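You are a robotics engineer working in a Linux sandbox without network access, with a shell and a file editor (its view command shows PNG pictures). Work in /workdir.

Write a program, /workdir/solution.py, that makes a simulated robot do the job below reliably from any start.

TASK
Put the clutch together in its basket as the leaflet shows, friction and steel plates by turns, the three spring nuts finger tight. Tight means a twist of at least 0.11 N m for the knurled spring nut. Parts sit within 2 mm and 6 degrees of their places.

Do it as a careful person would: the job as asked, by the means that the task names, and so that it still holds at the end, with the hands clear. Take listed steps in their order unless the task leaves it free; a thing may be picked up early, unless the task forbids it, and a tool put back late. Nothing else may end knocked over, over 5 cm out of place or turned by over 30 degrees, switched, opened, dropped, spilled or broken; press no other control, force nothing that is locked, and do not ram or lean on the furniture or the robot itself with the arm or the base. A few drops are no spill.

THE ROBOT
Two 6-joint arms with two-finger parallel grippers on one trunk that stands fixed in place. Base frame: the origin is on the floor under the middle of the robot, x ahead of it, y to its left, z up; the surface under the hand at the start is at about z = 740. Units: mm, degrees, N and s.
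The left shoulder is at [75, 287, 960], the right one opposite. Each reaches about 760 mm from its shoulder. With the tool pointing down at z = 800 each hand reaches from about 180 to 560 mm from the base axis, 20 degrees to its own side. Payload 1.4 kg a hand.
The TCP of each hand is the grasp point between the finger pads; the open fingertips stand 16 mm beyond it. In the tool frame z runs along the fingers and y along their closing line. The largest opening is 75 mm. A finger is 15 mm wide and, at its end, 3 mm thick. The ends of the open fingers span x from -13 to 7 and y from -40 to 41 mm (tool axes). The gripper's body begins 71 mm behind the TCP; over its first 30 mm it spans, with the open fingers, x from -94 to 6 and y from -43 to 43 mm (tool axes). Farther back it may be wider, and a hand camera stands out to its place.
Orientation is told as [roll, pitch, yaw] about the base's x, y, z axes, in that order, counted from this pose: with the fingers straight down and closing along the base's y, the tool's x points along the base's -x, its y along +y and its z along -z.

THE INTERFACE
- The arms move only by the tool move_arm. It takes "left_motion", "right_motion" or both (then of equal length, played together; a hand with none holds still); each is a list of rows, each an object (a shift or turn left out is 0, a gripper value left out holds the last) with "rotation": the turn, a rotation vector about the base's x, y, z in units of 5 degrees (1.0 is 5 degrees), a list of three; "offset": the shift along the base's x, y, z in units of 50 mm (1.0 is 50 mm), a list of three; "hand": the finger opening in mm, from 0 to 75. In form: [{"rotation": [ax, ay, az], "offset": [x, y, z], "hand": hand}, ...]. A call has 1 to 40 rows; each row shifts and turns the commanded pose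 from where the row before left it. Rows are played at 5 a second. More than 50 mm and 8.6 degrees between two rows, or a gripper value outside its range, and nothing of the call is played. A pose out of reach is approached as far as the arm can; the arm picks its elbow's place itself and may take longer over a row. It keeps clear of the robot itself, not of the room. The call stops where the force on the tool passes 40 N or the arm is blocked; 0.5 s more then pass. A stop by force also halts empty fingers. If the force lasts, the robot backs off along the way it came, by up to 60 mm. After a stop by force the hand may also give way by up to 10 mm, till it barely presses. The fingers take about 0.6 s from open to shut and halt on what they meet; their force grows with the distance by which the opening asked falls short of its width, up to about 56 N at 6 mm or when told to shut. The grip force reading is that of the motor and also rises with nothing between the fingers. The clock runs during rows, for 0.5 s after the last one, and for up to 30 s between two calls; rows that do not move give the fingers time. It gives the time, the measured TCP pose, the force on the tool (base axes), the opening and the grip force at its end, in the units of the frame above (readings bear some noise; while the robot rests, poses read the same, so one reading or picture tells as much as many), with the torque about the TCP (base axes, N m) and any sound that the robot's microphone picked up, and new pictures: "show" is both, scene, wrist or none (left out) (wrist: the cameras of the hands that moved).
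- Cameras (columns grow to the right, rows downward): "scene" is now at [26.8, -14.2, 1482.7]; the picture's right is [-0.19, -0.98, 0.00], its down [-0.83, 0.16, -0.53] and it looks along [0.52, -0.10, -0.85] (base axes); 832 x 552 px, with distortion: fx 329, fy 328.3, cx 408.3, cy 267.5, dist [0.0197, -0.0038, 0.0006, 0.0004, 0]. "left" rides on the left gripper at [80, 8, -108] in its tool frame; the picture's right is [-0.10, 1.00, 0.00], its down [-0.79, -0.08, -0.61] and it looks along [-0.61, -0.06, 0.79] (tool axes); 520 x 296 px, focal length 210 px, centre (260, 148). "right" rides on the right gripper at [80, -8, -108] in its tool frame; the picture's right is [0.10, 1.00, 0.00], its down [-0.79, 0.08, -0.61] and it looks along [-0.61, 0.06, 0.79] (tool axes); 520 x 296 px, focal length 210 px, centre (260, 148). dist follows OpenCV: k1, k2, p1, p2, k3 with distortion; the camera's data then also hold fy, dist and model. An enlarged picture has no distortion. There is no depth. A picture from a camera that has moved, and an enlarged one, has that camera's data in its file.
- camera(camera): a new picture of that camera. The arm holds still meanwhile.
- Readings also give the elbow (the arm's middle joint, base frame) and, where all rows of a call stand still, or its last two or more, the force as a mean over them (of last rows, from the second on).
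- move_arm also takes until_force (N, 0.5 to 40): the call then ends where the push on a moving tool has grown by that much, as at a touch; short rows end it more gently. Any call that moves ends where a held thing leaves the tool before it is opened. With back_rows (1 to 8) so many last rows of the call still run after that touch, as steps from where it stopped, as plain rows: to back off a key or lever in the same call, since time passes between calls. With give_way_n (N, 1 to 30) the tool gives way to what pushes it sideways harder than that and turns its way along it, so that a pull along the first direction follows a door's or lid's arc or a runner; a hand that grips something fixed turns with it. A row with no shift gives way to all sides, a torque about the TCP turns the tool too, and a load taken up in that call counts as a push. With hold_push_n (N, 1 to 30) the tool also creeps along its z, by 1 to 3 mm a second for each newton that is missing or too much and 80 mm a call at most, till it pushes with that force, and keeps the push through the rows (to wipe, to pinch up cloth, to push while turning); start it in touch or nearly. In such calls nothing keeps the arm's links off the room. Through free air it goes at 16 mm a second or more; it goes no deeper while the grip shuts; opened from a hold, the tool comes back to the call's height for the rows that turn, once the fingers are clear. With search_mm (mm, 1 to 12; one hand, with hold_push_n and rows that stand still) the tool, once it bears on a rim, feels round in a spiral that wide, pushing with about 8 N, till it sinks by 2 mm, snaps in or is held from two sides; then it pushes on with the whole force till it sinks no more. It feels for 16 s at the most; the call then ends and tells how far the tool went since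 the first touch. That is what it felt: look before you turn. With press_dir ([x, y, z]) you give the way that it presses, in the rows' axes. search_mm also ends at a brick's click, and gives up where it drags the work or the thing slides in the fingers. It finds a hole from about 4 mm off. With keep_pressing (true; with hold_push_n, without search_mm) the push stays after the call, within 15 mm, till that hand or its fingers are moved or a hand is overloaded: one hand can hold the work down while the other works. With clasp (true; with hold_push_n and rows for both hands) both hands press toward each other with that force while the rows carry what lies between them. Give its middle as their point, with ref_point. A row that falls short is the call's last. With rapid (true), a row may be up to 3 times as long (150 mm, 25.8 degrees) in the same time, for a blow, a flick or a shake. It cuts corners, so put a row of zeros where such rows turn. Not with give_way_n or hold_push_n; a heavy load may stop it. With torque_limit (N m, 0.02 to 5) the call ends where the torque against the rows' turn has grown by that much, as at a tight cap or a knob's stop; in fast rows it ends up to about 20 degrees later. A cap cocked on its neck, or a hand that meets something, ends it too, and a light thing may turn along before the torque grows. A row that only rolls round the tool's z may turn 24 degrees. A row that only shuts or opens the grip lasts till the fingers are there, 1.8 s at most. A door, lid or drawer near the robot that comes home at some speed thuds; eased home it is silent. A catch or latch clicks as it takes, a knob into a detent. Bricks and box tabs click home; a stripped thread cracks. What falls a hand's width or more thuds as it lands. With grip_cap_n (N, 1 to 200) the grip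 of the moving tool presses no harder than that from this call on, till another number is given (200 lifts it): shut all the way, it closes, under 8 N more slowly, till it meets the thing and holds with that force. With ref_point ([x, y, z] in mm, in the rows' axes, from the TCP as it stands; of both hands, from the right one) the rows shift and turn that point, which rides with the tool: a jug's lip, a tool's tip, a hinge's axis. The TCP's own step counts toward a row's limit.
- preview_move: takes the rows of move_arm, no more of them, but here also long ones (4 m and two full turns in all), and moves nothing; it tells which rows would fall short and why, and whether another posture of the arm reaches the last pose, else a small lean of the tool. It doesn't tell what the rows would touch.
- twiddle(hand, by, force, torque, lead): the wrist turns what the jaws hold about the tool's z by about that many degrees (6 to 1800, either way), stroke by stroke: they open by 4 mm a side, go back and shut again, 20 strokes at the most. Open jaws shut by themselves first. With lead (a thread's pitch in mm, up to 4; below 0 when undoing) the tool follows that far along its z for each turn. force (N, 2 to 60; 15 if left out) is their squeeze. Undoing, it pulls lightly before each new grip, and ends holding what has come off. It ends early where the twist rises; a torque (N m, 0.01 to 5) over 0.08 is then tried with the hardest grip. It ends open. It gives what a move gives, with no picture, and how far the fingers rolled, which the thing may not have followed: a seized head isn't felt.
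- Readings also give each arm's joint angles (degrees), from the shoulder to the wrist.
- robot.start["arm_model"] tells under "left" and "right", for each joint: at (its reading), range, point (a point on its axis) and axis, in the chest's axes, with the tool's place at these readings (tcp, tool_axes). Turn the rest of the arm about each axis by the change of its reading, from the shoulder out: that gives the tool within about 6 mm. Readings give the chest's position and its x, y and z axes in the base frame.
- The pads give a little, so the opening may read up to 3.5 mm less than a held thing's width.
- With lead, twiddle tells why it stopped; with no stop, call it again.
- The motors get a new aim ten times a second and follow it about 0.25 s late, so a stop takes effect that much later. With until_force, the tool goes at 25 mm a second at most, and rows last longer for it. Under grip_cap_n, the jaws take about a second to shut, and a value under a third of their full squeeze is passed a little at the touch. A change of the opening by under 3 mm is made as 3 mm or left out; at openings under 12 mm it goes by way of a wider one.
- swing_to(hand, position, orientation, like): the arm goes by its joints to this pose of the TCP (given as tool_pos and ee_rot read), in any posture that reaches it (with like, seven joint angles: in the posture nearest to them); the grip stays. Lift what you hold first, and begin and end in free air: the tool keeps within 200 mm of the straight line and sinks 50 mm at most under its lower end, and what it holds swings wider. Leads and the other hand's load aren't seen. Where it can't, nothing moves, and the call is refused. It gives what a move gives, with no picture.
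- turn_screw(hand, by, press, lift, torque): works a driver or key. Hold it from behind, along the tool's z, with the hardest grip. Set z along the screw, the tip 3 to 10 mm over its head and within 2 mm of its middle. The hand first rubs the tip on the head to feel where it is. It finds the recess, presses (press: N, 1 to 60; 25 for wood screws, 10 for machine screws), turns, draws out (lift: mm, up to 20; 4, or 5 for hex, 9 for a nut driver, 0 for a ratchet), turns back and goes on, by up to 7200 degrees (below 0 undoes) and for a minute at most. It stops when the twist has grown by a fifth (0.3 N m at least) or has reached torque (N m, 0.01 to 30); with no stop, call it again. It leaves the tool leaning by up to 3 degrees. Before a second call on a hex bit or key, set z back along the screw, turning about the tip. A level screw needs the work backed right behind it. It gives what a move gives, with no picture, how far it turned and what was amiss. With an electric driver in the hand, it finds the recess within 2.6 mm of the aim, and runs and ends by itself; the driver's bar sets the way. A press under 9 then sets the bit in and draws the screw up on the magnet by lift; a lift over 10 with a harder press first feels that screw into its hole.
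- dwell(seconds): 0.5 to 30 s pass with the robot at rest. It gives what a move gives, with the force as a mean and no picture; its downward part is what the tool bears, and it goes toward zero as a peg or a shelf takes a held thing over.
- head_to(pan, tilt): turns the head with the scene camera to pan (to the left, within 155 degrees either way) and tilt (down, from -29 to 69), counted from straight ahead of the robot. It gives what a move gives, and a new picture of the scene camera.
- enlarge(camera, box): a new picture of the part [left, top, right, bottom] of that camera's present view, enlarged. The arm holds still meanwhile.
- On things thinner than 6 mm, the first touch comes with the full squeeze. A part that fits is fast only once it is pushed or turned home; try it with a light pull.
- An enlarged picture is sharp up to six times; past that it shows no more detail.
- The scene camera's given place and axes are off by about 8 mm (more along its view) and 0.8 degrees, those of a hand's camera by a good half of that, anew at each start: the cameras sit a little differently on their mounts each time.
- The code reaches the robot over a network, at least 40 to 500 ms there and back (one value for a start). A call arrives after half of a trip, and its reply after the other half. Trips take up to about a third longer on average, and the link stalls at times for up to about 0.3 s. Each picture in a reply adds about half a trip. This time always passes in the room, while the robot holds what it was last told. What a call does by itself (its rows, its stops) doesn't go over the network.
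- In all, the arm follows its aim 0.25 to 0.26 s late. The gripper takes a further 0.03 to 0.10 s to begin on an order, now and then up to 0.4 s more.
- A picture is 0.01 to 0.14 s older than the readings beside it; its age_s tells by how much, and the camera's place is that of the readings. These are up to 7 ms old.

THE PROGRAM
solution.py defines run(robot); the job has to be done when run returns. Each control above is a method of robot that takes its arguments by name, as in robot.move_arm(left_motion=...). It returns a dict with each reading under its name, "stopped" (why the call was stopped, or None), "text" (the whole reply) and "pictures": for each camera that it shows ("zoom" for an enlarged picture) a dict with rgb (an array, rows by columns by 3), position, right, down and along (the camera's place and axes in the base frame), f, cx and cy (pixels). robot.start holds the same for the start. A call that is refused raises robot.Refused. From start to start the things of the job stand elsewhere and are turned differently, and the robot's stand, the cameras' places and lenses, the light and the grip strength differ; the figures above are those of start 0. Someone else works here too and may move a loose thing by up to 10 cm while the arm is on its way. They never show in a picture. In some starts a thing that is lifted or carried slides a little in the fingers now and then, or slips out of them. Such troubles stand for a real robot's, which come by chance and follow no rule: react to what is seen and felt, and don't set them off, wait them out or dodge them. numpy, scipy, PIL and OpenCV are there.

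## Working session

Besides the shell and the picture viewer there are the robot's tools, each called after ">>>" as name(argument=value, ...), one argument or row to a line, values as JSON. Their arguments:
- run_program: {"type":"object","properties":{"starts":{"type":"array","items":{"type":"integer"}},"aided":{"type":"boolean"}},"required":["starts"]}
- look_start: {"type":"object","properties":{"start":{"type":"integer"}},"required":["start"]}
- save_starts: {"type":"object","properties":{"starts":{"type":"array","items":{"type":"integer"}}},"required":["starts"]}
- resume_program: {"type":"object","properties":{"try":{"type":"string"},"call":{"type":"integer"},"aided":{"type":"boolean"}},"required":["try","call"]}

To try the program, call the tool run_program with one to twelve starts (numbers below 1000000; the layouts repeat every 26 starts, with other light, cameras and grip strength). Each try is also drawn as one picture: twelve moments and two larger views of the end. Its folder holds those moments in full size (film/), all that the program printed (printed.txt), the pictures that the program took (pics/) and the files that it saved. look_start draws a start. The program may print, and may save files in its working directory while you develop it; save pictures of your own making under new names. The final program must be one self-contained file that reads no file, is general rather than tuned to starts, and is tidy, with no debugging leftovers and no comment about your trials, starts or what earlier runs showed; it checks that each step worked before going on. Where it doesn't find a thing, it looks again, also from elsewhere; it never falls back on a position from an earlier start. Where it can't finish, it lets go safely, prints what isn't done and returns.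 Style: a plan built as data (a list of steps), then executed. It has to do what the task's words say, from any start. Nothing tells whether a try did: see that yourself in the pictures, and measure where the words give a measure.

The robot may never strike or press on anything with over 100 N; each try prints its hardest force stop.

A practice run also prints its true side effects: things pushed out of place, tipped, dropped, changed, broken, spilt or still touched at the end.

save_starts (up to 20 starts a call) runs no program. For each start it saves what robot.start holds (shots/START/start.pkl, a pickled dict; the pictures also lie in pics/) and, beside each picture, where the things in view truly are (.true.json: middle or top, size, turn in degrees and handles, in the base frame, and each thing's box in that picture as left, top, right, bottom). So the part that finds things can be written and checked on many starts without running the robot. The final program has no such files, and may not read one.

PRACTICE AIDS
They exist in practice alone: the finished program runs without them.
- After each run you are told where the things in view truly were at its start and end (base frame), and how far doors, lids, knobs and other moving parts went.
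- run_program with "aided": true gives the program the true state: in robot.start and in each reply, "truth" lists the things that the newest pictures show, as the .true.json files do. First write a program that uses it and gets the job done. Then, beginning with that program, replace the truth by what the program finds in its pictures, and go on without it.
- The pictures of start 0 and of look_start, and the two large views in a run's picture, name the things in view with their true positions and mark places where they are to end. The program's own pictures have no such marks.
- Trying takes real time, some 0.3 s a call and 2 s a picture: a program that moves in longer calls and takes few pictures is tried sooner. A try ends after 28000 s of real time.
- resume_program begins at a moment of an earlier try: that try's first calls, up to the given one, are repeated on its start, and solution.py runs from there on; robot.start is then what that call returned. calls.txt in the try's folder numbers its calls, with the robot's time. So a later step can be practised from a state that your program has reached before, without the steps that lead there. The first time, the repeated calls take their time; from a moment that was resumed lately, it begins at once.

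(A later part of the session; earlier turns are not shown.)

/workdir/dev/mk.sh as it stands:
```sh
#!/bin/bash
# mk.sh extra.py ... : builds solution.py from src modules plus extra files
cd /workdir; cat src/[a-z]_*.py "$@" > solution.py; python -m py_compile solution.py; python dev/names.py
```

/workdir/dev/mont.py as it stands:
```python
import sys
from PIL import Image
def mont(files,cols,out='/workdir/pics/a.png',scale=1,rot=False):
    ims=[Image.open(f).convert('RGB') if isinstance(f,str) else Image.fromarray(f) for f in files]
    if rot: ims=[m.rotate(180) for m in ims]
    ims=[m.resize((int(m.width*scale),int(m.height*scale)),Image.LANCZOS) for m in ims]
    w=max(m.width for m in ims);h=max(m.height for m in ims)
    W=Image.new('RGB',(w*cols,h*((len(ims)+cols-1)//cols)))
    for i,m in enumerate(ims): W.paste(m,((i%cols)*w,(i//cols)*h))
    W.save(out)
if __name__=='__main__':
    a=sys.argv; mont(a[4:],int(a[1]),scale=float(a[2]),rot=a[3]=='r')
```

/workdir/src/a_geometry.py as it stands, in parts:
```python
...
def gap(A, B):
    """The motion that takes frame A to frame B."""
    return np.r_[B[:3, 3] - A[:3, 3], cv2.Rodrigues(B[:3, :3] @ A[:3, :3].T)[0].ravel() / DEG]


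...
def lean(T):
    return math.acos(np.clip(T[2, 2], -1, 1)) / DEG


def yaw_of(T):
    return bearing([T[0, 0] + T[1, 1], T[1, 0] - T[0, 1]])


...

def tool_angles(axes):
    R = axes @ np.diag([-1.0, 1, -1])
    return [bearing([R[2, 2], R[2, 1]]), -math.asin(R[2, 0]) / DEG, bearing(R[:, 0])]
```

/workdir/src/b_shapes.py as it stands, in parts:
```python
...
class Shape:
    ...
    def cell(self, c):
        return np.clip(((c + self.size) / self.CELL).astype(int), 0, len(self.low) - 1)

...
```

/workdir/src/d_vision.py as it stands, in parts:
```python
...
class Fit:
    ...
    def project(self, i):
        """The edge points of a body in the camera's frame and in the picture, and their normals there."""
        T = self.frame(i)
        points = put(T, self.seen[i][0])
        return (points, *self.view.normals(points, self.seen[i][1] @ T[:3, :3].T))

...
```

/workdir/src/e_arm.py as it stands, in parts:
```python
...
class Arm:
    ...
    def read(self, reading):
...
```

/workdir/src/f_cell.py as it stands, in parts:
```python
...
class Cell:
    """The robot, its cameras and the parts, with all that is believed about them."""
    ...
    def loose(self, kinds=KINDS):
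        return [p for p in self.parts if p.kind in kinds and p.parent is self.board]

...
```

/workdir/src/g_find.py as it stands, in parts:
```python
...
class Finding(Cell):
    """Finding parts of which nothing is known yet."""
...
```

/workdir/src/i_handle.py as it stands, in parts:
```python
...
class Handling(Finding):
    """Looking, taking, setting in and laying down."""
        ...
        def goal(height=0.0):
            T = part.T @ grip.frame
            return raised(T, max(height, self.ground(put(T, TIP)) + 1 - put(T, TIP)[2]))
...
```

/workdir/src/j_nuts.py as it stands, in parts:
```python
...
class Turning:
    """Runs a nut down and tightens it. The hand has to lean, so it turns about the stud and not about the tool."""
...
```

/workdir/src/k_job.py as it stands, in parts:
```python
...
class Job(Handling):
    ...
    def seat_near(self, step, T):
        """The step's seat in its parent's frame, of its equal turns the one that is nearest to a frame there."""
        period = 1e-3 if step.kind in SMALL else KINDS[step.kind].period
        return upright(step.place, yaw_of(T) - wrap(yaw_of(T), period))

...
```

```bash
cd /workdir && cat src/i_handle.py src/j_nuts.py
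```

```text
# ---------------------------------------------------------------------------------------------------------- handling

class Handling(Finding):
    """Looking, taking, setting in and laying down."""
    FINE, COARSE = np.array([0.8, 0.8, 1.5, 1.0, 1.0, 0.8]), np.array([1.2, 1.2, 0.9, 1.5, 1.5, 1.5])
    PADS, EMPTY = np.array([1.0, 0.0, 12.0]), 8.0

    @property
    def landmarks(self):
        return [self.basket] + [hub for hub in self.all('hub') if hub.parent is self.basket]

    def sight(self, arm, links):
        """Finds the links in one picture of the arm's camera, and what the hand holds too."""
        def widen():
            arm.hand.loosen([3] * 3 + [0.6] * 3)
            if links[0] is not self.basket:
                links[0].loosen([3, 3, 1, 1, 1, 5])
        held = arm.held
        if held and arm.width < self.EMPTY:
            raise Mishap(f'the {held.kind} has slipped out of the fingers')
        arm.hand.loosen([0.6] * 3 + [0.1] * 3)
        view = self.picture(arm, links + [held] * bool(held))
        if held:
            held.loosen([0.15] * 3 + [0.3] * 3)
            if not self.find(view, [held], lambda: held.jostle(self.PADS, [2.5, 0.7, 2.5, 3, 11, 3])):
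                raise Mishap(f'the {held.kind} is not seen in the hand')
        if links and not self.find(view, links, widen):
            raise Mishap(f'the {links[0].kind} is not seen where it was')

    def shaken(self, arm, links):
        """Allows for what a touch may have shifted."""
        arm.hand.loosen([1.5] * 3 + [0.3] * 3)
        for link in links:
            link.loosen([0.05, 0.05, 0, 0, 0, 0.02] if link is self.basket else [0.3, 0.3, 0.1, 0.2, 0.2, 1.5])

    @staticmethod
    def steer(arm, link, goal, tolerance, allowed=1.2):
        """Trims the arm, by its readings alone, till a link that rides on the hand is at goal."""
        for _ in range(4):
            if norm(gap(link.T, goal) / tolerance) > allowed:
                arm.trim(link.T, goal, tolerance)

    def align(self, arm, link, goal, tolerance, watch, rounds):
        """Brings a link that rides on the hand to goal(), by turns of looking at the watched links and trimming."""
        for attempt in range(rounds):
            self.sight(arm, watch)
            if norm(gap(link.T, goal()) / tolerance) < 1.4 * (1 + 0.15 * attempt):
                return
            self.steer(arm, link, goal(), tolerance, 1.2 * (1 + 0.15 * attempt))
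        if norm(gap(link.T, goal()) / tolerance) > 5:
            raise Mishap(f'the {arm.side} hand does not get to where it should')

    def hover(self, arm, part, grip):
        """Takes a close look at a part from over the grip, a frame in the part's. Tells how far to rise to clear it."""
        above = put(part.T, part.shape.edges[0])[:, 2].max() - put(part.T @ grip.frame, TIP)[2] + 4
        goal = part.T @ grip.frame
        self.use(arm)
        arm.travel(frame(polar(-25, bearing(goal[:3, 1]) - 90, above + 45)) @ goal, grip.opening)
        self.sight(arm, [part])
        return above

    def descend(self, arm, part, grip, above):
        """Brings the open fingers round the part."""
        def goal(height=0.0):
            T = part.T @ grip.frame
            return raised(T, max(height, self.ground(put(T, TIP)) + 1 - put(T, TIP)[2]))
        arm.glide(goal(above), pace=15)
        self.align(arm, arm.hand, lambda: goal(above), self.COARSE * [1, 1, 2, 1, 1, 1], [part], 3)
        arm.glide(goal(), pace=5)
        self.align(arm, arm.hand, goal, self.COARSE, [part], 3)
        if goal(-5)[2, 3] > goal()[2, 3] - 0.5:
            arm.feel(raised(goal(), -2), TIP, 1.5, 0.0, 0.0, 10)

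    def take(self, move):
        """Grips the part and lifts it, unless a close look shows that it has to be taken otherwise."""
        _, part, arm, grip, flip, _ = move
        turned_grip = grip._replace(frame=flip @ grip.frame)
        above = self.hover(arm, part, turned_grip)
        if Planner(self, part).crowding(part.T @ turned_grip.frame, grip.opening) >= Planner.BLOCKED:
            return False
        self.descend(arm, part, turned_grip, above)
        arm.grip(0)
        if not -3.2 < arm.width - grip.width < 1.2:
            raise Mishap(f'the fingers did not close on the {part.kind}')
        local = inv(arm.hand.T) @ part.T @ flip
        local[1, 3] = inv(grip.frame)[1, 3]
        part.hang(arm.hand, local, [1, 0.7, 1, 2.5, 2.5, 2.5])
        arm.held = part
        arm.lift(40)
        self.sight(arm, [])
        return True

    def work_down(self, arm, grip, station):
        """Works the held part down to a station, a function that gives its frame there. Tells whether it got there."""
        part, kind, drift = arm.held, KINDS[arm.held.kind], np.zeros(6)
        probes = np.outer(kind.probes, toward(grip))

        def there():
            return (put(part.T, probes) - put(station(), probes))[:, 2].max() < 0.9
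        for _ in range(kind.rounds):
            if there():
                break
            arm.feel(moved(station(), -drift) @ inv(part.local), part.local[:3, 3], kind.press, kind.reach, kind.twist)
            self.shaken(arm, self.landmarks)
            self.sight(arm, self.landmarks)
            drift += 0.5 * gap(station(), part.T) * [1, 1, 0, 0, 0, 1]
        return there()

    def set_in(self, arm, grip, stations):
        """Brings the held part over its place and works it in; if it catches, it is lifted and lined up anew."""
        part = arm.held
        arm.travel(raised(stations[0](), 25) @ inv(part.local))
        self.sight(arm, self.landmarks)
        for _ in range(KINDS[part.kind].tries):
            slid = norm(gap(inv(grip.frame), part.local) / [4, 4, 4, 6, 6, 6]) > 1
            if slid and Planner(self, part).cost(arm, raised(stations[-1](), 2) @ inv(part.local), grip.width) >= Planner.BLOCKED:
                raise Mishap(f'the {part.kind} has slid in the fingers')
            arm.glide(stations[0]() @ inv(part.local), pace=6)
            self.align(arm, part, stations[0], self.FINE, self.landmarks, 4)
            if all(self.work_down(arm, grip, station) for station in stations[1:]):
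                return
            arm.relax()
        if part.kind not in RINGS:
            raise Mishap(f'the {part.kind} does not go in')

    def let_go(self, arm, parent):
        part, arm.held = arm.held, None
        part.hang(parent, inv(parent.T) @ part.T, [2, 2, 1, 1, 1, 2])
        arm.relax()
        arm.grip(arm.width + 5.5)
        arm.lift()

    def lay_down(self, arm):
        """Sets the held part down at the free spot that is handiest, till it stands."""
        part, planner = arm.held, Planner(self, arm.held)
        here = upright([*part.place[:2], self.ground(part.place)], yaw_of(part.T))
        spot = min(planner.spots(15), key=lambda T: planner.cost(arm, raised(T, 1.5) @ inv(part.local), arm.width + 4), default=here)
        arm.travel(raised(spot, 20) @ inv(part.local))
        arm.glide(raised(spot, 5) @ inv(part.local), pace=6)
        self.steer(arm, part, raised(spot, 5), self.COARSE)
        arm.feel(raised(spot, -3) @ inv(part.local), part.local[:3, 3], 1.5, 0.0, 0.0, 14)
        self.let_go(arm, self.board)

    def clear(self):
        """Frees the working hand after a mishap: it lays down what it still holds, opens and rises."""
        arm = self.arm
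        for _ in range(4):
            with contextlib.suppress(Mishap, self.robot.Refused):
                if arm.held and arm.width > self.EMPTY:
                    arm.lift()
                    self.lay_down(arm)
                else:
                    arm.grip(min(75, arm.width + 6))
                    arm.lift(np.clip(Arm.CRUISE + 20 - arm.hand.place[2], 10, 60))
                break
        if arm.held:
            self.remove(arm.held)
            arm.held = None

    def rub(self, part, seat):
        """Works a plate that hangs over its seat to and fro under a fingertip, where it stands highest."""
        planner, options, watch = Planner(self, part), [], self.landmarks + [part]
        for angle, arm, tilt, swing in itertools.product(range(0, 360, 30), self.arms, TILTS[1::2], (-35, 0, 35)):
            spot = polar(46, angle, part.shape.height)
            tip, heading = put(part.T, spot), bearing(part.place - arm.foot) + swing
            cost = planner.cost(arm, hand_at(tip - UP * 2, heading, tilt), 2) + ((tilt - 25) / 20) ** 2 - 2 * tip[2]
            options.append((cost, arm, spot, heading, tilt))
        _, arm, spot, heading, tilt = min(options, key=lambda o: o[0])

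        def touch(shift):
            return hand_at(put(part.T, spot) + shift, heading, tilt)
        self.use(arm)
        arm.travel(touch(UP * 35), 0)
        self.sight(arm, watch)
        arm.glide(touch(UP * 3), pace=8)
        self.align(arm, arm.hand, lambda: touch(UP * 3), self.COARSE, watch, 2)
        way = (put(seat, spot) - put(part.T, spot)) * [1, 1, 0]
        if norm(way) > 3:
            arm.feel(touch(-UP), TIP, 1.5, 0.0, 0.0, 8)
            drag = [touch(way * share - UP) for share in np.linspace(0, 1, int(3 + norm(way)))]
            arm.drive(arm.track(drag), pushes=1.5 * (Arm.DRAG * unit(way) - UP), touching=True)
        arm.feel(touch(way - UP), TIP, 1.5, 2.2, 0.0, 36)
        arm.relax()
        arm.lift()


# -------------------------------------------------------------------------------------------------------------- nuts

class Turning:
    """Runs a nut down and tightens it. The hand has to lean, so it turns about the stud and not about the tool."""
    SWEEP, PITCH, HEIGHT, OPEN, SHUT, PRESS = 28.0, 1.0, 10.0, 25.0, 15.5, 1.5
    SQUEEZE, TIGHT = 50.0, 0.18

    def __init__(self, cell, nut, seat):
        self.cell, self.nut, self.seat = cell, nut, seat
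        planner, options = Planner(cell, nut), []
        for arm, tilt, swing in itertools.product(cell.arms, TILTS, range(-50, 51, 10)):
            heading = bearing(nut.place - arm.foot) + swing
            middle = put(nut.parent.T @ seat, UP * (self.HEIGHT - 2))
            costs = [planner.cost(arm, pinch(middle, heading + turn, tilt, 6), self.OPEN) for turn in (-self.SWEEP, 0, self.SWEEP)]
            options.append((max(costs) + ((tilt - 30) / 20) ** 2, arm, heading, tilt))
        cost, self.arm, self.heading, self.tilt = min(options, key=lambda o: o[0])
        if cost == math.inf:
            raise Mishap('no hand can turn the nut')

    @property
    def rise(self):
        return self.nut.local[2, 3] - self.seat[2, 3]

    def around(self, turn):
        return pinch(self.nut.place + UP * self.HEIGHT, self.heading + turn, self.tilt, 6)

    def look(self, doubt):
        self.cell.shaken(self.arm, self.cell.landmarks)
        self.nut.loosen([0.1, 0.1, doubt, 0.2, 0.2, 0])
        self.cell.sight(self.arm, [self.nut] + self.cell.landmarks)

    def swing_back(self):
        """Brings the open fingers to where a stroke begins."""
        arm = self.arm
        turn = wrap(bearing(arm.hand.T[:3, 1]) - 90 - self.heading)
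        if self.SWEEP - turn > 5:
            arm.drive(arm.track(self.around(t) for t in np.linspace(turn, self.SWEEP, int(2 + (self.SWEEP - turn) / 7))))
        self.cell.steer(arm, arm.hand, self.around(self.SWEEP), np.array([2, 2, 2, 2.5, 2.5, 4]), 1.5)

    def stroke(self):
        """Grips the nut lightly, turns it clockwise, lets go and swings back."""
        arm = self.arm
        arc = arm.track(self.around(turn) for turn in np.linspace(self.SWEEP, -self.SWEEP, 9))
        rows = [(arc[0], self.SHUT, 0)] + [(q, self.SHUT, self.PRESS) for q in arc[1:]] + [(arc[-1], self.SHUT, 0)]
        path, widths, press = zip(*rows, *[(q, self.OPEN, 0) for q in arc[::-1]])
        try:
            arm.drive(path, widths, -np.outer(press, UP))
            self.nut.local = raised(self.nut.local, -min(max(self.rise, 0), self.PITCH * self.SWEEP / 180))
        except Mishap:
            arm.grip(self.OPEN)
            self.look(0.3)
        self.swing_back()

    def twists(self, press):
        """Turns the hand clockwise in steps, and gives after each the twist in N m that the wrist's lag shows."""
        arm = self.arm
        for first, last in itertools.pairwise(np.linspace(self.SWEEP, -self.SWEEP, 5)):
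            path = arm.track(self.around(turn) for turn in np.linspace(first, last, 5)[1:])
            arm.drive(path, pushes=-UP * press, touching=True)
            yield (arm.q - path[-1])[5] * DEG * Arm.STIFFNESS[5] / 1000 / arm.chain.forward(arm.q)[1][5, 5]

    def firm_stroke(self, tare):
        """Turns the nut with a firm grip till the twist shows that it is tight, and tells whether it did."""
        self.arm.grip(0, self.SQUEEZE)
        if abs(self.arm.width - 17) > 2:
            raise Mishap('the fingers did not close on the nut')
        tight = any(twist - idle > self.TIGHT for twist, idle in zip(self.twists(self.PRESS), tare))
        self.arm.relax()
        self.arm.grip(self.OPEN)
        self.swing_back()
        return tight

    def run(self):
        """Runs the nut down while it is seen to sink, then tightens it till two strokes in a row find it tight."""
        cell, arm = self.cell, self.arm
        grip = Grip(inv(self.nut.T) @ self.around(self.SWEEP), 18, self.OPEN, 0)
        cell.descend(arm, self.nut, grip, cell.hover(arm, self.nut, grip))
        stalls = 0
        while self.rise > 0.4 and stalls < 2:
            before, count = self.rise, int(min(6, self.rise / self.PITCH * 180 / self.SWEEP))
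            for _ in range(count):
                self.stroke()
            self.look(0.6)
            self.swing_back()
            stalls = stalls + 1 if before - self.rise < 0.05 * count else 0
        if self.rise > 1.5:
            raise Mishap('the nut does not run down')
        tare, streak = list(self.twists(0.0)), 0
        self.swing_back()
        for _ in range(14):
            streak = streak + 1 if self.firm_stroke(tare) else 0
            self.look(0.2)
            if streak == 2 and self.rise < 1.0:
                return arm.lift()
            self.swing_back()
        raise Mishap('the nut does not get tight')
```

```bash
cd /workdir && cat src/k_job.py; cat dev/dbg.py; cat dev/off.py; cat dev/names.py
```

```text
# ----------------------------------------------------------------------------------------------------------- the job

class Job(Handling):
    """The actions of the plan. Each does one round of work on its step and tells whether the step is done."""
    ROUNDS, MISHAPS = 16, 6
    LOOKS = ((130, 170, 15, 0), (60, 130, 35, 25), (40, 110, 45, -25))

    def __init__(self, robot):
        super().__init__(robot)
        self.gaze = robot.start['head pan, tilt']
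        self.todo, self.mishaps = list(PLAN), 0
        self.surveyed, self.begun, self.touched = False, None, False

    def viewpoints(self):
        """Clears the view and gives the camera's arm, or None for the head, for one place to look from after another."""
        self.use(None)
        yield None
        for arm, y in itertools.product(self.arms, (120, 330)):
            self.use(arm)
            arm.travel(hand_at(np.array([330, y * np.sign(arm.foot[1]), BOARD + 230]), 0, 5), 75)
            yield arm
        self.use(None)
        for pan, tilt in ((25, 0), (-25, 0), (0, 10)):
            self.turn_head(self.gaze[0] + pan, min(68, self.gaze[1] + tilt))
            yield None
        self.turn_head(*self.gaze)

    def look_at_basket(self, arm, back, height, tilt, swing):
        heading = bearing(self.basket.place - arm.foot) + swing
        self.use(arm)
        arm.travel(hand_at(self.basket.place + polar(-back, heading, height), heading, tilt))
        self.sight(arm, self.landmarks)

    def locate(self, step):
        """Finds the basket."""
        if not any(self.find_basket(arm) for arm in self.viewpoints()):
            raise Mishap('the basket is not found')
        return True

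    def calibrate(self, step):
        """Lets each hand look at its fingers and at the basket, to learn how it differs from its readings."""
        for arm in self.arms:
            arm.grip(75)
            self.find(self.picture(arm, [arm.hand]), [arm.hand])
            for look in self.LOOKS:
                self.look_at_basket(arm, *look)
        return True

    def parent_of(self, step):
        return self.landmarks[step.on == 'hub']

    def seat_near(self, step, T):
        """The step's seat in its parent's frame, of its equal turns the one that is nearest to a frame there."""
        period = 1e-3 if step.kind in SMALL else KINDS[step.kind].period
        return upright(step.place, yaw_of(T) - wrap(yaw_of(T), period))

    def inspect(self, arm, step, left_at=None):
        """Looks how the step's part lies in the basket, where it was let go at a frame or has fallen. Gives it, if seen."""
        kind, seat = step.kind, self.parent_of(step).T @ frame(step.place)
        self.shaken(arm, self.landmarks)
        self.sight(arm, self.landmarks)
        shape = SHAPES[kind]
        view = self.zoom(arm, put(seat, np.vstack([shape.edges[0], shape.edges[0] + UP * 15])), 12)
        top = self.basket.place[2] + KINDS[kind].stations[0][0] - seat[2, 3]

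        def guesses(rises, yaws, play, turn):
            return [Guess(kind, raised(seat, rise) @ upright(yaw=yaw), [play, play, 2] + [play / 2 + min(rise / 4, 5)] * 2 + [turn],
                          self.parent_of(step)) for rise in rises for yaw in yaws]
        score, guess = 0.0, None
        if left_at is not None:
            score, guess, _ = self.best(view, guesses(np.arange(0, left_at[2, 3] - seat[2, 3] + 8, 4.0), [0], 0.8, 1.5), 0.1)
        if score < self.SURE:
            yaws = range(0, KINDS[kind].period, 15)
            other = self.best(view, guesses(np.arange(0, top + 2, 5.0), yaws, 4.0 if kind in RINGS else 2.0, 7.0), 0.1)
            guess = other[1] if other[0] > max(self.SURE, score + 0.06) else guess
        part = guess and self.adopt(view, guess)
        if part and part.place[2] < seat[2, 3] - 2.5:
            return self.remove(part)
        return part

    def take_stock(self, step):
        """Finds the loose parts anew. If the one that was being worked on is not among them, it may lie in the basket."""
        for part in self.loose() + [self.begun] * (self.begun in self.parts and self.begun not in self.loose()):
            self.remove(part)
        wanted, self.begun = collections.Counter(s.kind for s in self.todo), None
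        if self.mishaps and step.kind in SMALL and self.arm.hand.place[2] < Arm.CRUISE + 60:
            self.survey(self.arm, wanted, [step.kind])
        for index, arm in enumerate(self.viewpoints()):
            self.survey(arm, wanted, [step.kind] if index else KINDS)
            found = len(self.loose([step.kind]))
            if found < wanted[step.kind] and self.touched and not index:
                nearest = min(self.arms, key=lambda a: apart(a.foot, self.basket.place))
                self.look_at_basket(nearest, *self.LOOKS[1 + self.mishaps % 2])
                self.begun = self.inspect(nearest, step)
            if self.begun or found >= (wanted[step.kind] if self.touched else 1):
                break
        if not self.all('rails'):
            for ring in self.loose(RINGS):
                self.add('rails', upright([*ring.place[:2], self.board.place[2]], yaw_of(self.basket.T)), np.zeros(6))
        self.surveyed = True

    def transfer(self, step, parts):
        """Sets the handiest of the parts in. One that cannot be set in as it lies is laid down anew. Tells if any can."""
        parent, kind = self.parent_of(step), KINDS[step.kind]
        level = put(inv(self.basket.T) @ parent.T, step.place)[2]
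        seats = [parent.T @ upright(step.place, turn) for turn in range(0, 360, kind.period)]
        move = None
        for part in parts:
            limit = move.cost if move else Planner.BLOCKED
            move = Planner(self, part).move(seats, kind.stations[-1][0] - level, kind.stations[-1][1], limit, self.mishaps) or move
        if not move:
            return self.relay(parts)
        arm, seat = move.arm, inv(parent.T) @ move.seat
        if self.take(move):
            self.begun, self.touched = None, True
            stations = [lambda z=z, dip=dip: parent.T @ seat @ stationed(z - level, dip, move.grip) for z, dip in kind.stations]
            self.set_in(arm, move.grip, stations)
            self.begun = move.part
            if step.kind == 'nut':
                self.start_thread(arm)
            self.let_go(arm, parent)
            self.review(step)
        return True

    def relay(self, parts):
        """Takes one of the parts in whichever way it can be taken, and lays it down at a handier spot."""
        for part in parts:
            planner = Planner(self, part)
            move = planner.move(planner.spots(30), 0.0, 0.0, Planner.BLOCKED, self.mishaps)
            if move:
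                if self.take(move):
                    self.begun, self.touched, self.surveyed = None, True, False
                    self.lay_down(move.arm)
                return True
        return False

    def start_thread(self, arm):
        """Gives the held nut its first turn. From then on it is part of the assembly, and is not lifted any more."""
        nut, T, middle = arm.held, arm.hand.T, arm.held.place
        path = arm.track(upright(middle, -turn) @ frame(-middle) @ T for turn in np.linspace(0, 25, 6))
        with contextlib.suppress(Mishap):
            arm.drive(path, pushes=-UP * 2, touching=True)
        nut.local = inv(arm.hand.T) @ upright(middle)

    def review(self, step):
        """Looks how the part lies after it has been worked on."""
        left_at = self.begun.T
        self.remove(self.begun)
        self.begun = self.inspect(self.arm, step, left_at)
        if not self.begun:
            raise Mishap(f'the {step.kind} is not seen in the basket')

    def install(self, step):
        """Brings a part to its seat: sets it in, rubs it home or takes it up again, and screws a nut tight."""
        if not self.surveyed:
            self.take_stock(step)
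        part = self.begun
        if not part:
            if not self.transfer(step, self.loose([step.kind])):
                raise Mishap(f'no {step.kind} is found that can be taken')
            return False
        seat = self.seat_near(step, part.local)
        miss = gap(seat, part.local)
        centred, level = norm(miss[:2]) < 3, lean(part.local) < (7 if step.kind in SMALL else 1.6)
        if step.kind == 'nut' and centred and level and miss[2] < 7.3:
            Turning(self, part, seat).run()
        elif not (centred and level and miss[2] < (2.5 if step.kind == 'spring' else 1.6)):
            rim = self.basket.place[2] + self.basket.shape.height
            inside = step.kind in RINGS and centred and put(part.T, part.shape.edges[0])[:, 2].min() < rim - 2.5
            if inside or not self.transfer(step, [part]):
                if step.kind not in RINGS:
                    raise Mishap(f'the {step.kind} sits wrongly and cannot be taken')
                self.rub(part, part.parent.T @ seat)
                self.review(step)
            return False
        self.begun, self.touched = None, False
        return True

    def withdraw(self, step):
        """Takes the hands away, and looks whether all that lies on top is still in its place."""
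        self.use(None)
        view = self.picture(None, self.landmarks)
        for part in [self.basket] + self.all('pressure plate') + self.all('nut'):
            if not self.find(view, [part], lambda: self.scene.loosen([2] * 3 + [0.1] * 3)):
                raise Mishap(f'the {part.kind} is not seen in its place')
        return True

    def carry_out(self, step):
        """Works on a step till it is done, and tells whether it got done. After a mishap everything is looked for anew."""
        self.mishaps = 0
        for _ in range(self.ROUNDS):
            try:
                if step.action(self, step):
                    return True
            except (Mishap, self.robot.Refused) as mishap:
                print(f'{step.title}: {mishap}')
                self.mishaps, self.surveyed = self.mishaps + 1, False
                self.clear()
                if self.mishaps >= self.MISHAPS:
                    break
        return False


# A part's place is where its underside belongs, in the frame of the basket or of the hub.
Step = collections.namedtuple('Step', 'title action kind on place', defaults=(None, None, None))
PLAN = [
    Step('find the basket', Job.locate),
    Step('calibrate the hands', Job.calibrate),
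    Step('put in the hub', Job.install, 'hub', 'basket', UP * 36),
    Step('put in friction plate 1', Job.install, 'friction plate', 'basket', UP * 40),
    Step('put in steel plate 1', Job.install, 'steel plate', 'hub', UP * 7.3),
    Step('put in friction plate 2', Job.install, 'friction plate', 'basket', UP * 45.3),
    Step('put in steel plate 2', Job.install, 'steel plate', 'hub', UP * 12.6),
    Step('put in friction plate 3', Job.install, 'friction plate', 'basket', UP * 50.6),
    Step('put on the pressure plate', Job.install, 'pressure plate', 'hub', UP * 18.3),
    *[Step(f'put on spring {i}', Job.install, 'spring', 'hub', polar(STUD_CIRCLE, a, 22.4)) for i, a in enumerate(THREE, 1)],
    *[Step(f'screw on nut {i}', Job.install, 'nut', 'hub', polar(STUD_CIRCLE, a, 42.4)) for i, a in enumerate(THREE, 1)],
    Step('withdraw and check', Job.withdraw),
]


def run(robot):
    job = Job(robot)
    while job.todo and job.carry_out(job.todo[0]):
        print(f'Done: {job.todo.pop(0).title}')
    if job.todo:
        with contextlib.suppress(Mishap, robot.Refused):
            job.use(None)
        print('Not done: ' + '; '.join(step.title for step in job.todo))

# ---- development hooks
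import pickle, time, os
from PIL import Image
np.set_printoptions(precision=2, suppress=True, linewidth=200)
LOG = open('log.txt', 'w', buffering=1)
def log(*a): print(*a, file=LOG)
def name_of(l): return getattr(l, 'kind', 'fingers')
def pose_of(T): return '(%.1f %.1f %.1f | %.1f lean %.1f)' % (*T[:3, 3], yaw_of(T), lean(T))
COUNT = [0]
def overlay(fit, scale=1):
    im = (255 * (fit.view.rgb / 255.) ** 0.65).astype('u1')
    if scale != 1: im = cv2.resize(im, None, fx=scale, fy=scale, interpolation=cv2.INTER_CUBIC)
    for i in fit.seen:
        for u, v in np.round((fit.project(i)[1] + .5) * scale - .5).astype(int):
            if 0 <= u < im.shape[1] and 0 <= v < im.shape[0]: im[v:v + scale, u:u + scale] = [(0, 255, 255), (255, 0, 255), (0, 255, 0), (255, 0, 0)][i % 4]
    return im[::-1, ::-1] if fit.view.rgb.shape[1] == 520 else im
_fit = Cell.fit
def fit_logged(self, view, links):
    t = time.process_time()
    fit = _fit(self, view, links); COUNT[0] += 1
    Image.fromarray(overlay(fit, 2 if view.rgb.shape[1] == 520 else 1)).save('f%03d.jpg' % COUNT[0], quality=88)
    log('fit', COUNT[0], '%.2f' % fit.score, 'z %.1f' % norm(fit.z), '%.1fs' % (time.process_time() - t),
        *['%s %.2f n%d %s' % (name_of(fit.links[i]), fit.scores[fit.links[i]], len(fit.seen[i][0]), fit.basis[i] @ fit.z) for i in fit.seen])
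    return fit
Cell.fit = fit_logged
def snap(cell, arm, links, name, margin=15):
    v = cell.picture(arm, links, margin)
    im = (255 * (v.rgb / 255.) ** 0.65).astype('u1')
    Image.fromarray(im[::-1, ::-1] if arm else im).save(name + '.png')
NAMES = {'clutch hub': 'hub', 'friction plate': 'friction plate', 'steel clutch plate': 'steel plate', 'pressure plate': 'pressure plate',
         'clutch spring': 'spring', 'knurled spring nut': 'nut', 'clutch basket': 'basket'}
def from_truth(cell):
    r = cell.robot.camera(camera='scene')
    tr = r['truth']; tr = tr['things'] if isinstance(tr, dict) else tr
    tr = tr + [t for t in cell.robot.start['truth'] if 'basket' in t['name']][:1]
    for t in tr:
        k = NAMES.get(t['name'].split(' (')[0])
        if k:
            z = 758 if k in ('friction plate', 'steel plate') else 749
            if z == 758: cell.add('rails', upright([*t['centre'][:2], 749]), [2, 2, .2, .2, .2, 2])
            cell.add(k, upright([*t['centre'][:2], z], t['yaw'] + 90), [2, 2, .2, .2, .2, 0 if k in ('nut', 'spring') else 2])
_send = Arm.send
def send(self, rows, **o):
    _send(self, rows, **o)
    if self.reading['stopped']: log('STOPPED', self.reading['stopped'])
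    for line in self.reading['text'].split('\n'):
        if 'sound' in line or 'hear' in line: log('SOUND', line)
Arm.send = send
def register():
    import sys, types
    m = types.ModuleType('sol'); m.__dict__.update(globals()); sys.modules['sol'] = m
    for c in globals().values():
        if isinstance(c, type) and c.__module__ == __name__: c.__module__ = 'sol'
def save_state(cell, name):
    register()
    robot = cell.robot; cell.robot = None
    for a in cell.arms: a.robot = None
    shapes = [p.shape for p in cell.parts]
    for p in cell.parts: p.shape = None
    pickle.dump(cell, open(name, 'wb'))
    cell.robot = robot
    for a in cell.arms: a.robot = robot
    for p, s in zip(cell.parts, shapes): p.shape = s
def load_state(robot, name):
    register(); cell = pickle.load(open(name, 'rb'))
    cell.robot = robot
    for a in cell.arms: a.robot = robot
    for p in cell.parts: p.shape = SHAPES[p.kind]
    return cell
FITS = []
_search = Fit.search
def search(self):
    r = _search(self)
    if RECORD and COUNT[0] % 3 == 0: FITS.append(dict(jpg=cv2.imencode('.png', self.view.rgb)[1], f=self.view.f, centre=self.view.centre, kinds=[name_of(l) for l in self.links], widths=[getattr(l.shape, 'width', 0) for l in self.links], start=self.start, basis=self.basis, z=self.z, count=self.count, score=r))
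    return r
Fit.search = search
RECORD = True
def tr(robot, k): return [t for t in robot.camera(camera='scene').get('truth', []) if NAMES.get(t['name']) == k]
def prelude(robot):
    cell = Handling(robot)
    for a in cell.arms: cell.park(a)
    from_truth(cell)
    basket = [p for p in cell.parts if p.kind == 'basket'][0]
    cell.find(cell.picture(None, [basket]), [basket])
    for p in cell.parts:
        if p.kind not in ('basket', 'rails'): cell.find(cell.picture(None, [p]), [p])
    for a in cell.arms:
        cell.find(cell.picture(a, [a.hand]), [a.hand])
        for back, up, tilt, off in ((130, 110, 15, 0), (60, 70, 35, 25), (40, 50, 45, -25)):
            h = bearing(basket.place - a.foot) + off
            a.travel(hand_at(basket.place + polar(-back, h, 59 + up), h, tilt), BOARD + 170)
            cell.sight(a, [basket])
        cell.park(a)
    return cell, basket
def mark(cell, name):
    cell.robot.dwell(seconds=0.5); save_state(cell, name + '.pkl'); log('MARK', name, cell.robot.dwell(seconds=0.51)['clock'])
_feel = Arm.feel
def feel(self, goal, pivot, *a):
    log('  feel', gap(self.hand.T, goal), a); _feel(self, goal, pivot, *a)
Arm.feel = feel
_sight = Handling.sight
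REF = [None]
def sight(self, arm, links):
    _sight(self, arm, links)
    if arm.held and REF[0]: log('  at', gap(REF[0](), arm.held.T), 'bias', arm.bias, 'fr', arm.friction, 't', arm.reading['clock'])
Handling.sight = sight
def park(self, arm):
    side = np.sign(arm.foot[1]); T = frame([260, side * 470, BOARD + 240], tool_axes(side * 35, 0))
    if norm(arm.hand.place - T[:3, 3]) > 60: arm.travel(T, BOARD + 190)
Cell.park = park
import os
os.environ['OMP_NUM_THREADS']=os.environ['OPENBLAS_NUM_THREADS']='1'
import glob,pickle,json,time,sys
for f in sorted(glob.glob('/workdir/src/[a-z]_*.py')): exec(compile(open(f).read(),f,'exec'))
sys.path.insert(0,'/workdir/dev')
from mont import mont
np.set_printoptions(precision=2, suppress=True, linewidth=200)
NAMES = {'clutch hub': 'hub', 'friction plate': 'friction plate', 'steel clutch plate': 'steel plate', 'pressure plate': 'pressure plate',
         'clutch spring': 'spring', 'knurled spring nut': 'nut', 'clutch basket': 'basket'}
class Fake:
    def __init__(s,n): s.start=pickle.load(open(f'/workdir/shots/{n}/start.pkl','rb'))
def truth(n):
    out={}
    for c in('scene','left','right'):
        for t in json.load(open(f'/workdir/shots/{n}/pics/000_{c}.true.json'))['things']: out[t['name'],tuple(t['centre'])]=t
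    return list(out.values())
def fake_cell(n,shift=(0,0)):
    cell=Cell(Fake(n))
    for t in truth(n):
        k=NAMES.get(t['name'])
        if k:
            z=758 if k in('friction plate','steel plate') else 749
            p=np.array(t['centre'][:2])+shift
            if z==758: cell.add('rails',upright([*p,749]),[2,2,.2,.2,.2,2])
            cell.add(k,upright([*p,z],t['yaw']+90),[2,2,.2,.2,.2,2])
    return cell
"""Reports global names that are used but never defined, and definitions never used."""
import ast,builtins,sys
src=open(sys.argv[1] if len(sys.argv)>1 else '/workdir/solution.py').read(); t=ast.parse(src)
defined=set(dir(builtins))|{'__name__'}; used={}; attrs=set(); defs=[]
for n in ast.walk(t):
    if isinstance(n,(ast.FunctionDef,ast.ClassDef)): defined.add(n.name); defs.append(n.name)
    elif isinstance(n,ast.arg): defined.add(n.arg)
    elif isinstance(n,ast.alias): defined.add((n.asname or n.name).split('.')[0])
    elif isinstance(n,ast.ExceptHandler) and n.name: defined.add(n.name)
    elif isinstance(n,ast.Attribute): attrs.add(n.attr)
    elif isinstance(n,ast.Constant) and isinstance(n.value,str): attrs.add(n.value)
    elif isinstance(n,ast.Name):
        if isinstance(n.ctx,ast.Load): used.setdefault(n.id,n.lineno)
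        else: defined.add(n.id)
print('undefined:',{k:v for k,v in used.items() if k not in defined})
if len(sys.argv)>2: print('unused:',[d for d in defs if d not in used and d not in attrs and not d.startswith('__')])
```

```bash
cd /workdir && ls runs | tail -30; ls runs/018_start0 | head -30; cat dev/mont.py; nproc; free -g | head -2; df -h /workdir | tail -1; python --version
```

```text
004_start0
005_start4
006_start4
007_start4
008_start4
009_start4
010_start4
011_start4
012_start0
012_start4
013_start0
014_start4
015_start4
016_start4
017_start4
018_start0
018_start1
018_start10
018_start3
018_start4
018_start5
018_start6
018_start8
019_start1
019_start3
020_start1
020_start3
021_start1
022_start1
023_start1
calls.txt
f001.jpg
f002.jpg
f003.jpg
f004.jpg
f005.jpg
f006.jpg
f007.jpg
f008.jpg
f009.jpg
f010.jpg
f011.jpg
f012.jpg
f013.jpg
f014.jpg
f015.jpg
f016.jpg
f017.jpg
f018.jpg
f019.jpg
f020.jpg
f021.jpg
f022.jpg
f023.jpg
f024.jpg
f025.jpg
f026.jpg
f027.jpg
f028.jpg
f029.jpg
import sys
from PIL import Image
def mont(files,cols,out='/workdir/pics/a.png',scale=1,rot=False):
    ims=[Image.open(f).convert('RGB') if isinstance(f,str) else Image.fromarray(f) for f in files]
    if rot: ims=[m.rotate(180) for m in ims]
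    ims=[m.resize((int(m.width*scale),int(m.height*scale)),Image.LANCZOS) for m in ims]
    w=max(m.width for m in ims);h=max(m.height for m in ims)
    W=Image.new('RGB',(w*cols,h*((len(ims)+cols-1)//cols)))
    for i,m in enumerate(ims): W.paste(m,((i%cols)*w,(i//cols)*h))
    W.save(out)
if __name__=='__main__':
    a=sys.argv; mont(a[4:],int(a[1]),scale=float(a[2]),rot=a[3]=='r')
2
               total        used        free      shared  buff/cache   available
Mem:               3           0           3           0           0           3
/dev/vda        252G  3.0G   79G   4% /
Python 3.13.15
```

View /workdir/start0/pics/000_scene.png

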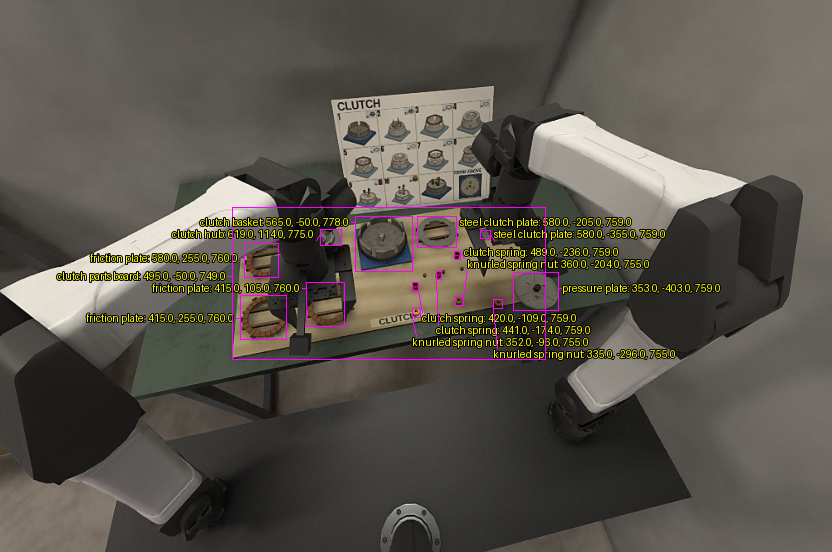

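```bash
cd /workdir && head -5 runs/018_start0/calls.txt | cut -c1-200; ls runs/018_start0 | grep -v '^f[0-9]'; cp dev/dbg.py dev/dbg_old.py
python - <<'E'
import re
p='/workdir/src/a_geometry.py'
s=open(p).read()
i=s.index('def tool_angles')
s=s[:i].rstrip('\n')+'\n'
open(p,'w').write(s)
E
cat > dev/dbg.py <<'E'


# ---- development hooks
import pickle, time, os, traceback
from PIL import Image
np.set_printoptions(precision=2, suppress=True, linewidth=200)
LOG = open('log.txt', 'w', buffering=1)
CLOCK, CALLS, COUNT, DEPTH = [0.0], [0], [0], [0]
def log(*a): print('%6.0f c%d' % (CLOCK[0], CALLS[0]), ' ' * DEPTH[0], *a, file=LOG)
def name_of(l): return getattr(l, 'kind', 'fingers')
def pose_of(T): return '(%.1f %.1f %.1f | %.1f lean %.1f)' % (*T[:3, 3], yaw_of(T), lean(T))
def brief(x):
    if isinstance(x, Arm): return x.side
    if isinstance(x, Link): return name_of(x) + pose_of(x.T)
    if isinstance(x, Move): return 'Move(%.1f %s %s tilt %.0f open %.0f gc %.1f)' % (x.cost, brief(x.part), x.arm.side, 180 - lean(x.grip.frame), x.grip.opening, x.grip.cost)
    if isinstance(x, Step): return x.title
    if isinstance(x, Grip): return 'grip'
    if isinstance(x, np.ndarray): return pose_of(x) if x.shape == (4, 4) else str(x) if x.size < 7 else 'arr'
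    if isinstance(x, (list, tuple)): return '[' + ' '.join(brief(y) for y in x[:4]) + ']'
    if isinstance(x, float): return '%.2f' % x
    if x is None or isinstance(x, (bool, int, str, np.bool_)): return str(x)
    return '.'
def traced(cls, *names):
    for name in names:
        def make(f, name):
            def g(self, *a, **k):
                log(name, *[brief(x) for x in a]); DEPTH[0] += 1
                try: r = f(self, *a, **k)
                except Exception as e:
                    log('!!', name, type(e).__name__, e); raise
                finally: DEPTH[0] -= 1
                if r is not None: log(name, '->', brief(r))
                return r
            g.__name__, g.__qualname__, g.__module__ = f.__name__, f.__qualname__, 'sol'
            return g
        setattr(cls, name, make(getattr(cls, name), name))
def overlay(fit, scale=1):
    im = (255 * (fit.view.rgb / 255.) ** 0.65).astype('u1')
    if scale != 1: im = cv2.resize(im, None, fx=scale, fy=scale, interpolation=cv2.INTER_CUBIC)
    for i in fit.seen:
        for u, v in np.round((fit.project(i)[1] + .5) * scale - .5).astype(int):
            if 0 <= u < im.shape[1] and 0 <= v < im.shape[0]: im[v:v + scale, u:u + scale] = [(0, 255, 255), (255, 0, 255), (0, 255, 0), (255, 0, 0)][i % 4]
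    return im[::-1, ::-1] if fit.view.camera.parent.shape else im
_fit, _rate, RATING = Cell.fit, Finding.rate, [False]
def fit_logged(self, view, links):
    t = time.process_time()
    fit = _fit(self, view, links)
    if RATING[0]: return fit
    COUNT[0] += 1
    Image.fromarray(overlay(fit, 2 if fit.view.rgb.shape[1] <= 520 else 1)).save('f%03d.jpg' % COUNT[0], quality=85)
    log('fit', COUNT[0], 'z %.1f' % norm(fit.z), '%.1fs' % (time.process_time() - t),
        *['%s %.2f n%d %s' % (name_of(fit.links[i]), fit.scores[fit.links[i]], len(fit.seen[i][0]), np.round(fit.basis[i] @ fit.z, 1)) for i in fit.seen])
    return fit
Cell.fit = fit_logged
def rate(self, view, guess):
    RATING[0] = True
    try: return _rate(self, view, guess)
    finally: RATING[0] = False
Finding.rate = rate
_best = Finding.best
def best(self, view, guesses, *a):
    t = time.process_time(); r = _best(self, view, guesses, *a)
    log('best of', len(guesses), r[1].kind, '%.2f' % r[0], pose_of(r[2]), '%.1fs' % (time.process_time() - t)); return r
Finding.best = best
class Spy:
    def __init__(s, robot): s.robot, s.start, s.Refused = robot, robot.start, robot.Refused
    def __getattr__(s, name):
        def call(**k):
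            CALLS[0] += 1
            r = getattr(s.robot, name)(**k); CLOCK[0] = r.get('clock', CLOCK[0])
            if r.get('stopped'): log('STOPPED', r['stopped'])
            for line in r['text'].split('\n'):
                if 'sound' in line or 'hear' in line: log('SOUND', line)
            return r
        return call
NAMES = {'clutch hub': 'hub', 'friction plate': 'friction plate', 'steel clutch plate': 'steel plate', 'pressure plate': 'pressure plate',
         'clutch spring': 'spring', 'knurled spring nut': 'nut', 'clutch basket': 'basket'}
def register():
    import sys, types
    m = types.ModuleType('sol'); m.__dict__.update(globals()); sys.modules['sol'] = m
    for c in list(globals().values()):
        if isinstance(c, type) and c.__module__ == __name__: c.__module__ = 'sol'
def save_state(cell, name):
    register()
    robot, todo, cell.robot, cell.todo = cell.robot, cell.todo, None, len(cell.todo)
    readings = [a.reading for a in cell.arms]
    for a in cell.arms: a.robot, a.reading = None, {k: v for k, v in a.reading.items() if k != 'pictures'}
    for p in cell.parts: p.shape = None
    begun = cell.begun
    if begun not in cell.parts: cell.begun = None
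    pickle.dump((cell, CALLS[0], COUNT[0]), open(name, 'wb'))
    cell.robot, cell.todo, cell.begun = robot, todo, begun
    for a, r in zip(cell.arms, readings): a.robot, a.reading = robot, r
    for p in cell.parts: p.shape = SHAPES[p.kind]
def load_state(robot, name):
    register(); cell, CALLS[0], COUNT[0] = pickle.load(open(name, 'rb'))
    cell.robot, cell.todo = robot, PLAN[len(PLAN) - cell.todo:]
    for a in cell.arms: a.robot = robot
    for p in cell.parts: p.shape = SHAPES[p.kind]
    return cell
_carry = Job.carry_out
def carry_out(self, step):
    log('=====', step.title)
    try: save_state(self, 'c%04d.pkl' % CALLS[0])
    except Exception: log(traceback.format_exc())
    return _carry(self, step)
Job.carry_out = carry_out
_take_stock = Job.take_stock
def take_stock(self, step):
    _take_stock(self, step)
    for p in self.loose(): log('STOCK', brief(p), '%.2f' % p.score)
Job.take_stock = take_stock
_feel = Arm.feel
def feel(self, goal, pivot, *a):
    log('feel', np.round(gap(self.hand.T, goal), 1), a); _feel(self, goal, pivot, *a)
Arm.feel = feel
_grip = Arm.grip
def grip(self, *a):
    _grip(self, *a); log('grip', a, '%.1f' % self.width, self.reading[self.side + '_gripper_force'])
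Arm.grip = grip
_align = Handling.align
def align(self, arm, link, goal, *a):
    try: _align(self, arm, link, goal, *a)
    finally: log('aligned', name_of(link), np.round(gap(goal(), link.T), 1))
Handling.align = align
_work = Handling.work_down
def work_down(self, arm, grip, station):
    r = _work(self, arm, grip, station); log('worked', r, np.round(gap(station(), arm.held.T), 1), 'in hand', np.round(gap(inv(grip.frame), arm.held.local), 1)); return r
Handling.work_down = work_down
_review = Job.review
def review(self, step):
    _review(self, step); log('LIES', np.round(gap(self.seat_near(step, self.begun.local), self.begun.local), 1), '%.2f' % self.begun.score)
Job.review = review
_look = Turning.look
def look(self, d):
    _look(self, d); log('rise %.2f' % self.rise, np.round(gap(self.seat, self.nut.local), 1))
Turning.look = look
_twists = Turning.twists
def twists(self, press):
    for t in _twists(self, press):
        log('twist %.3f' % t, self.arm.reading[self.arm.side + '_moment'], '%.1f' % self.arm.width); yield t
Turning.twists = twists
traced(Handling, 'take', 'set_in', 'let_go', 'lay_down', 'clear', 'rub')
traced(Finding, 'survey', 'find_basket')
traced(Job, 'take_stock', 'relay', 'inspect', 'start_thread')
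traced(Turning, 'run', 'firm_stroke')
_run = run
def run(robot):
    try: _run(Spy(robot))
    except BaseException: log(traceback.format_exc()); raise
    finally: log('END cpu %.0f' % time.process_time())
def resume(robot, name):
    job = load_state(Spy(robot), name)
    while job.todo and job.carry_out(job.todo[0]):
        print(f'Done: {job.todo.pop(0).title}')
    return job
E
cat > dev/y1.py <<'E'
def run(robot):
    job = Job(Spy(robot))
    for _ in range(2):
        print(job.carry_out(job.todo[0])); job.todo.pop(0)
    job.take_stock(job.todo[0])
    save_state(job, 'stock.pkl')
    log('END cpu %.0f' % time.process_time())
E
dev/mk.sh dev/dbg.py dev/y1.py
```

```text
1 4.1 s move_arm
2 7.2 s move_arm
3 7.5 s camera
4 8.0 s enlarge
5 8.6 s enlarge
calls.txt
film
film.png
fits.pkl
log.txt
mishap149.png
mishap271.png
mishap274.png
mishap277.png
mishap280.png
pics
printed.txt
solution.py
step0.pkl
step1.pkl
step2.pkl
step3.pkl
step4.pkl
step5.pkl
step6.pkl
step7.pkl
survey.pkl
undefined: {}
```

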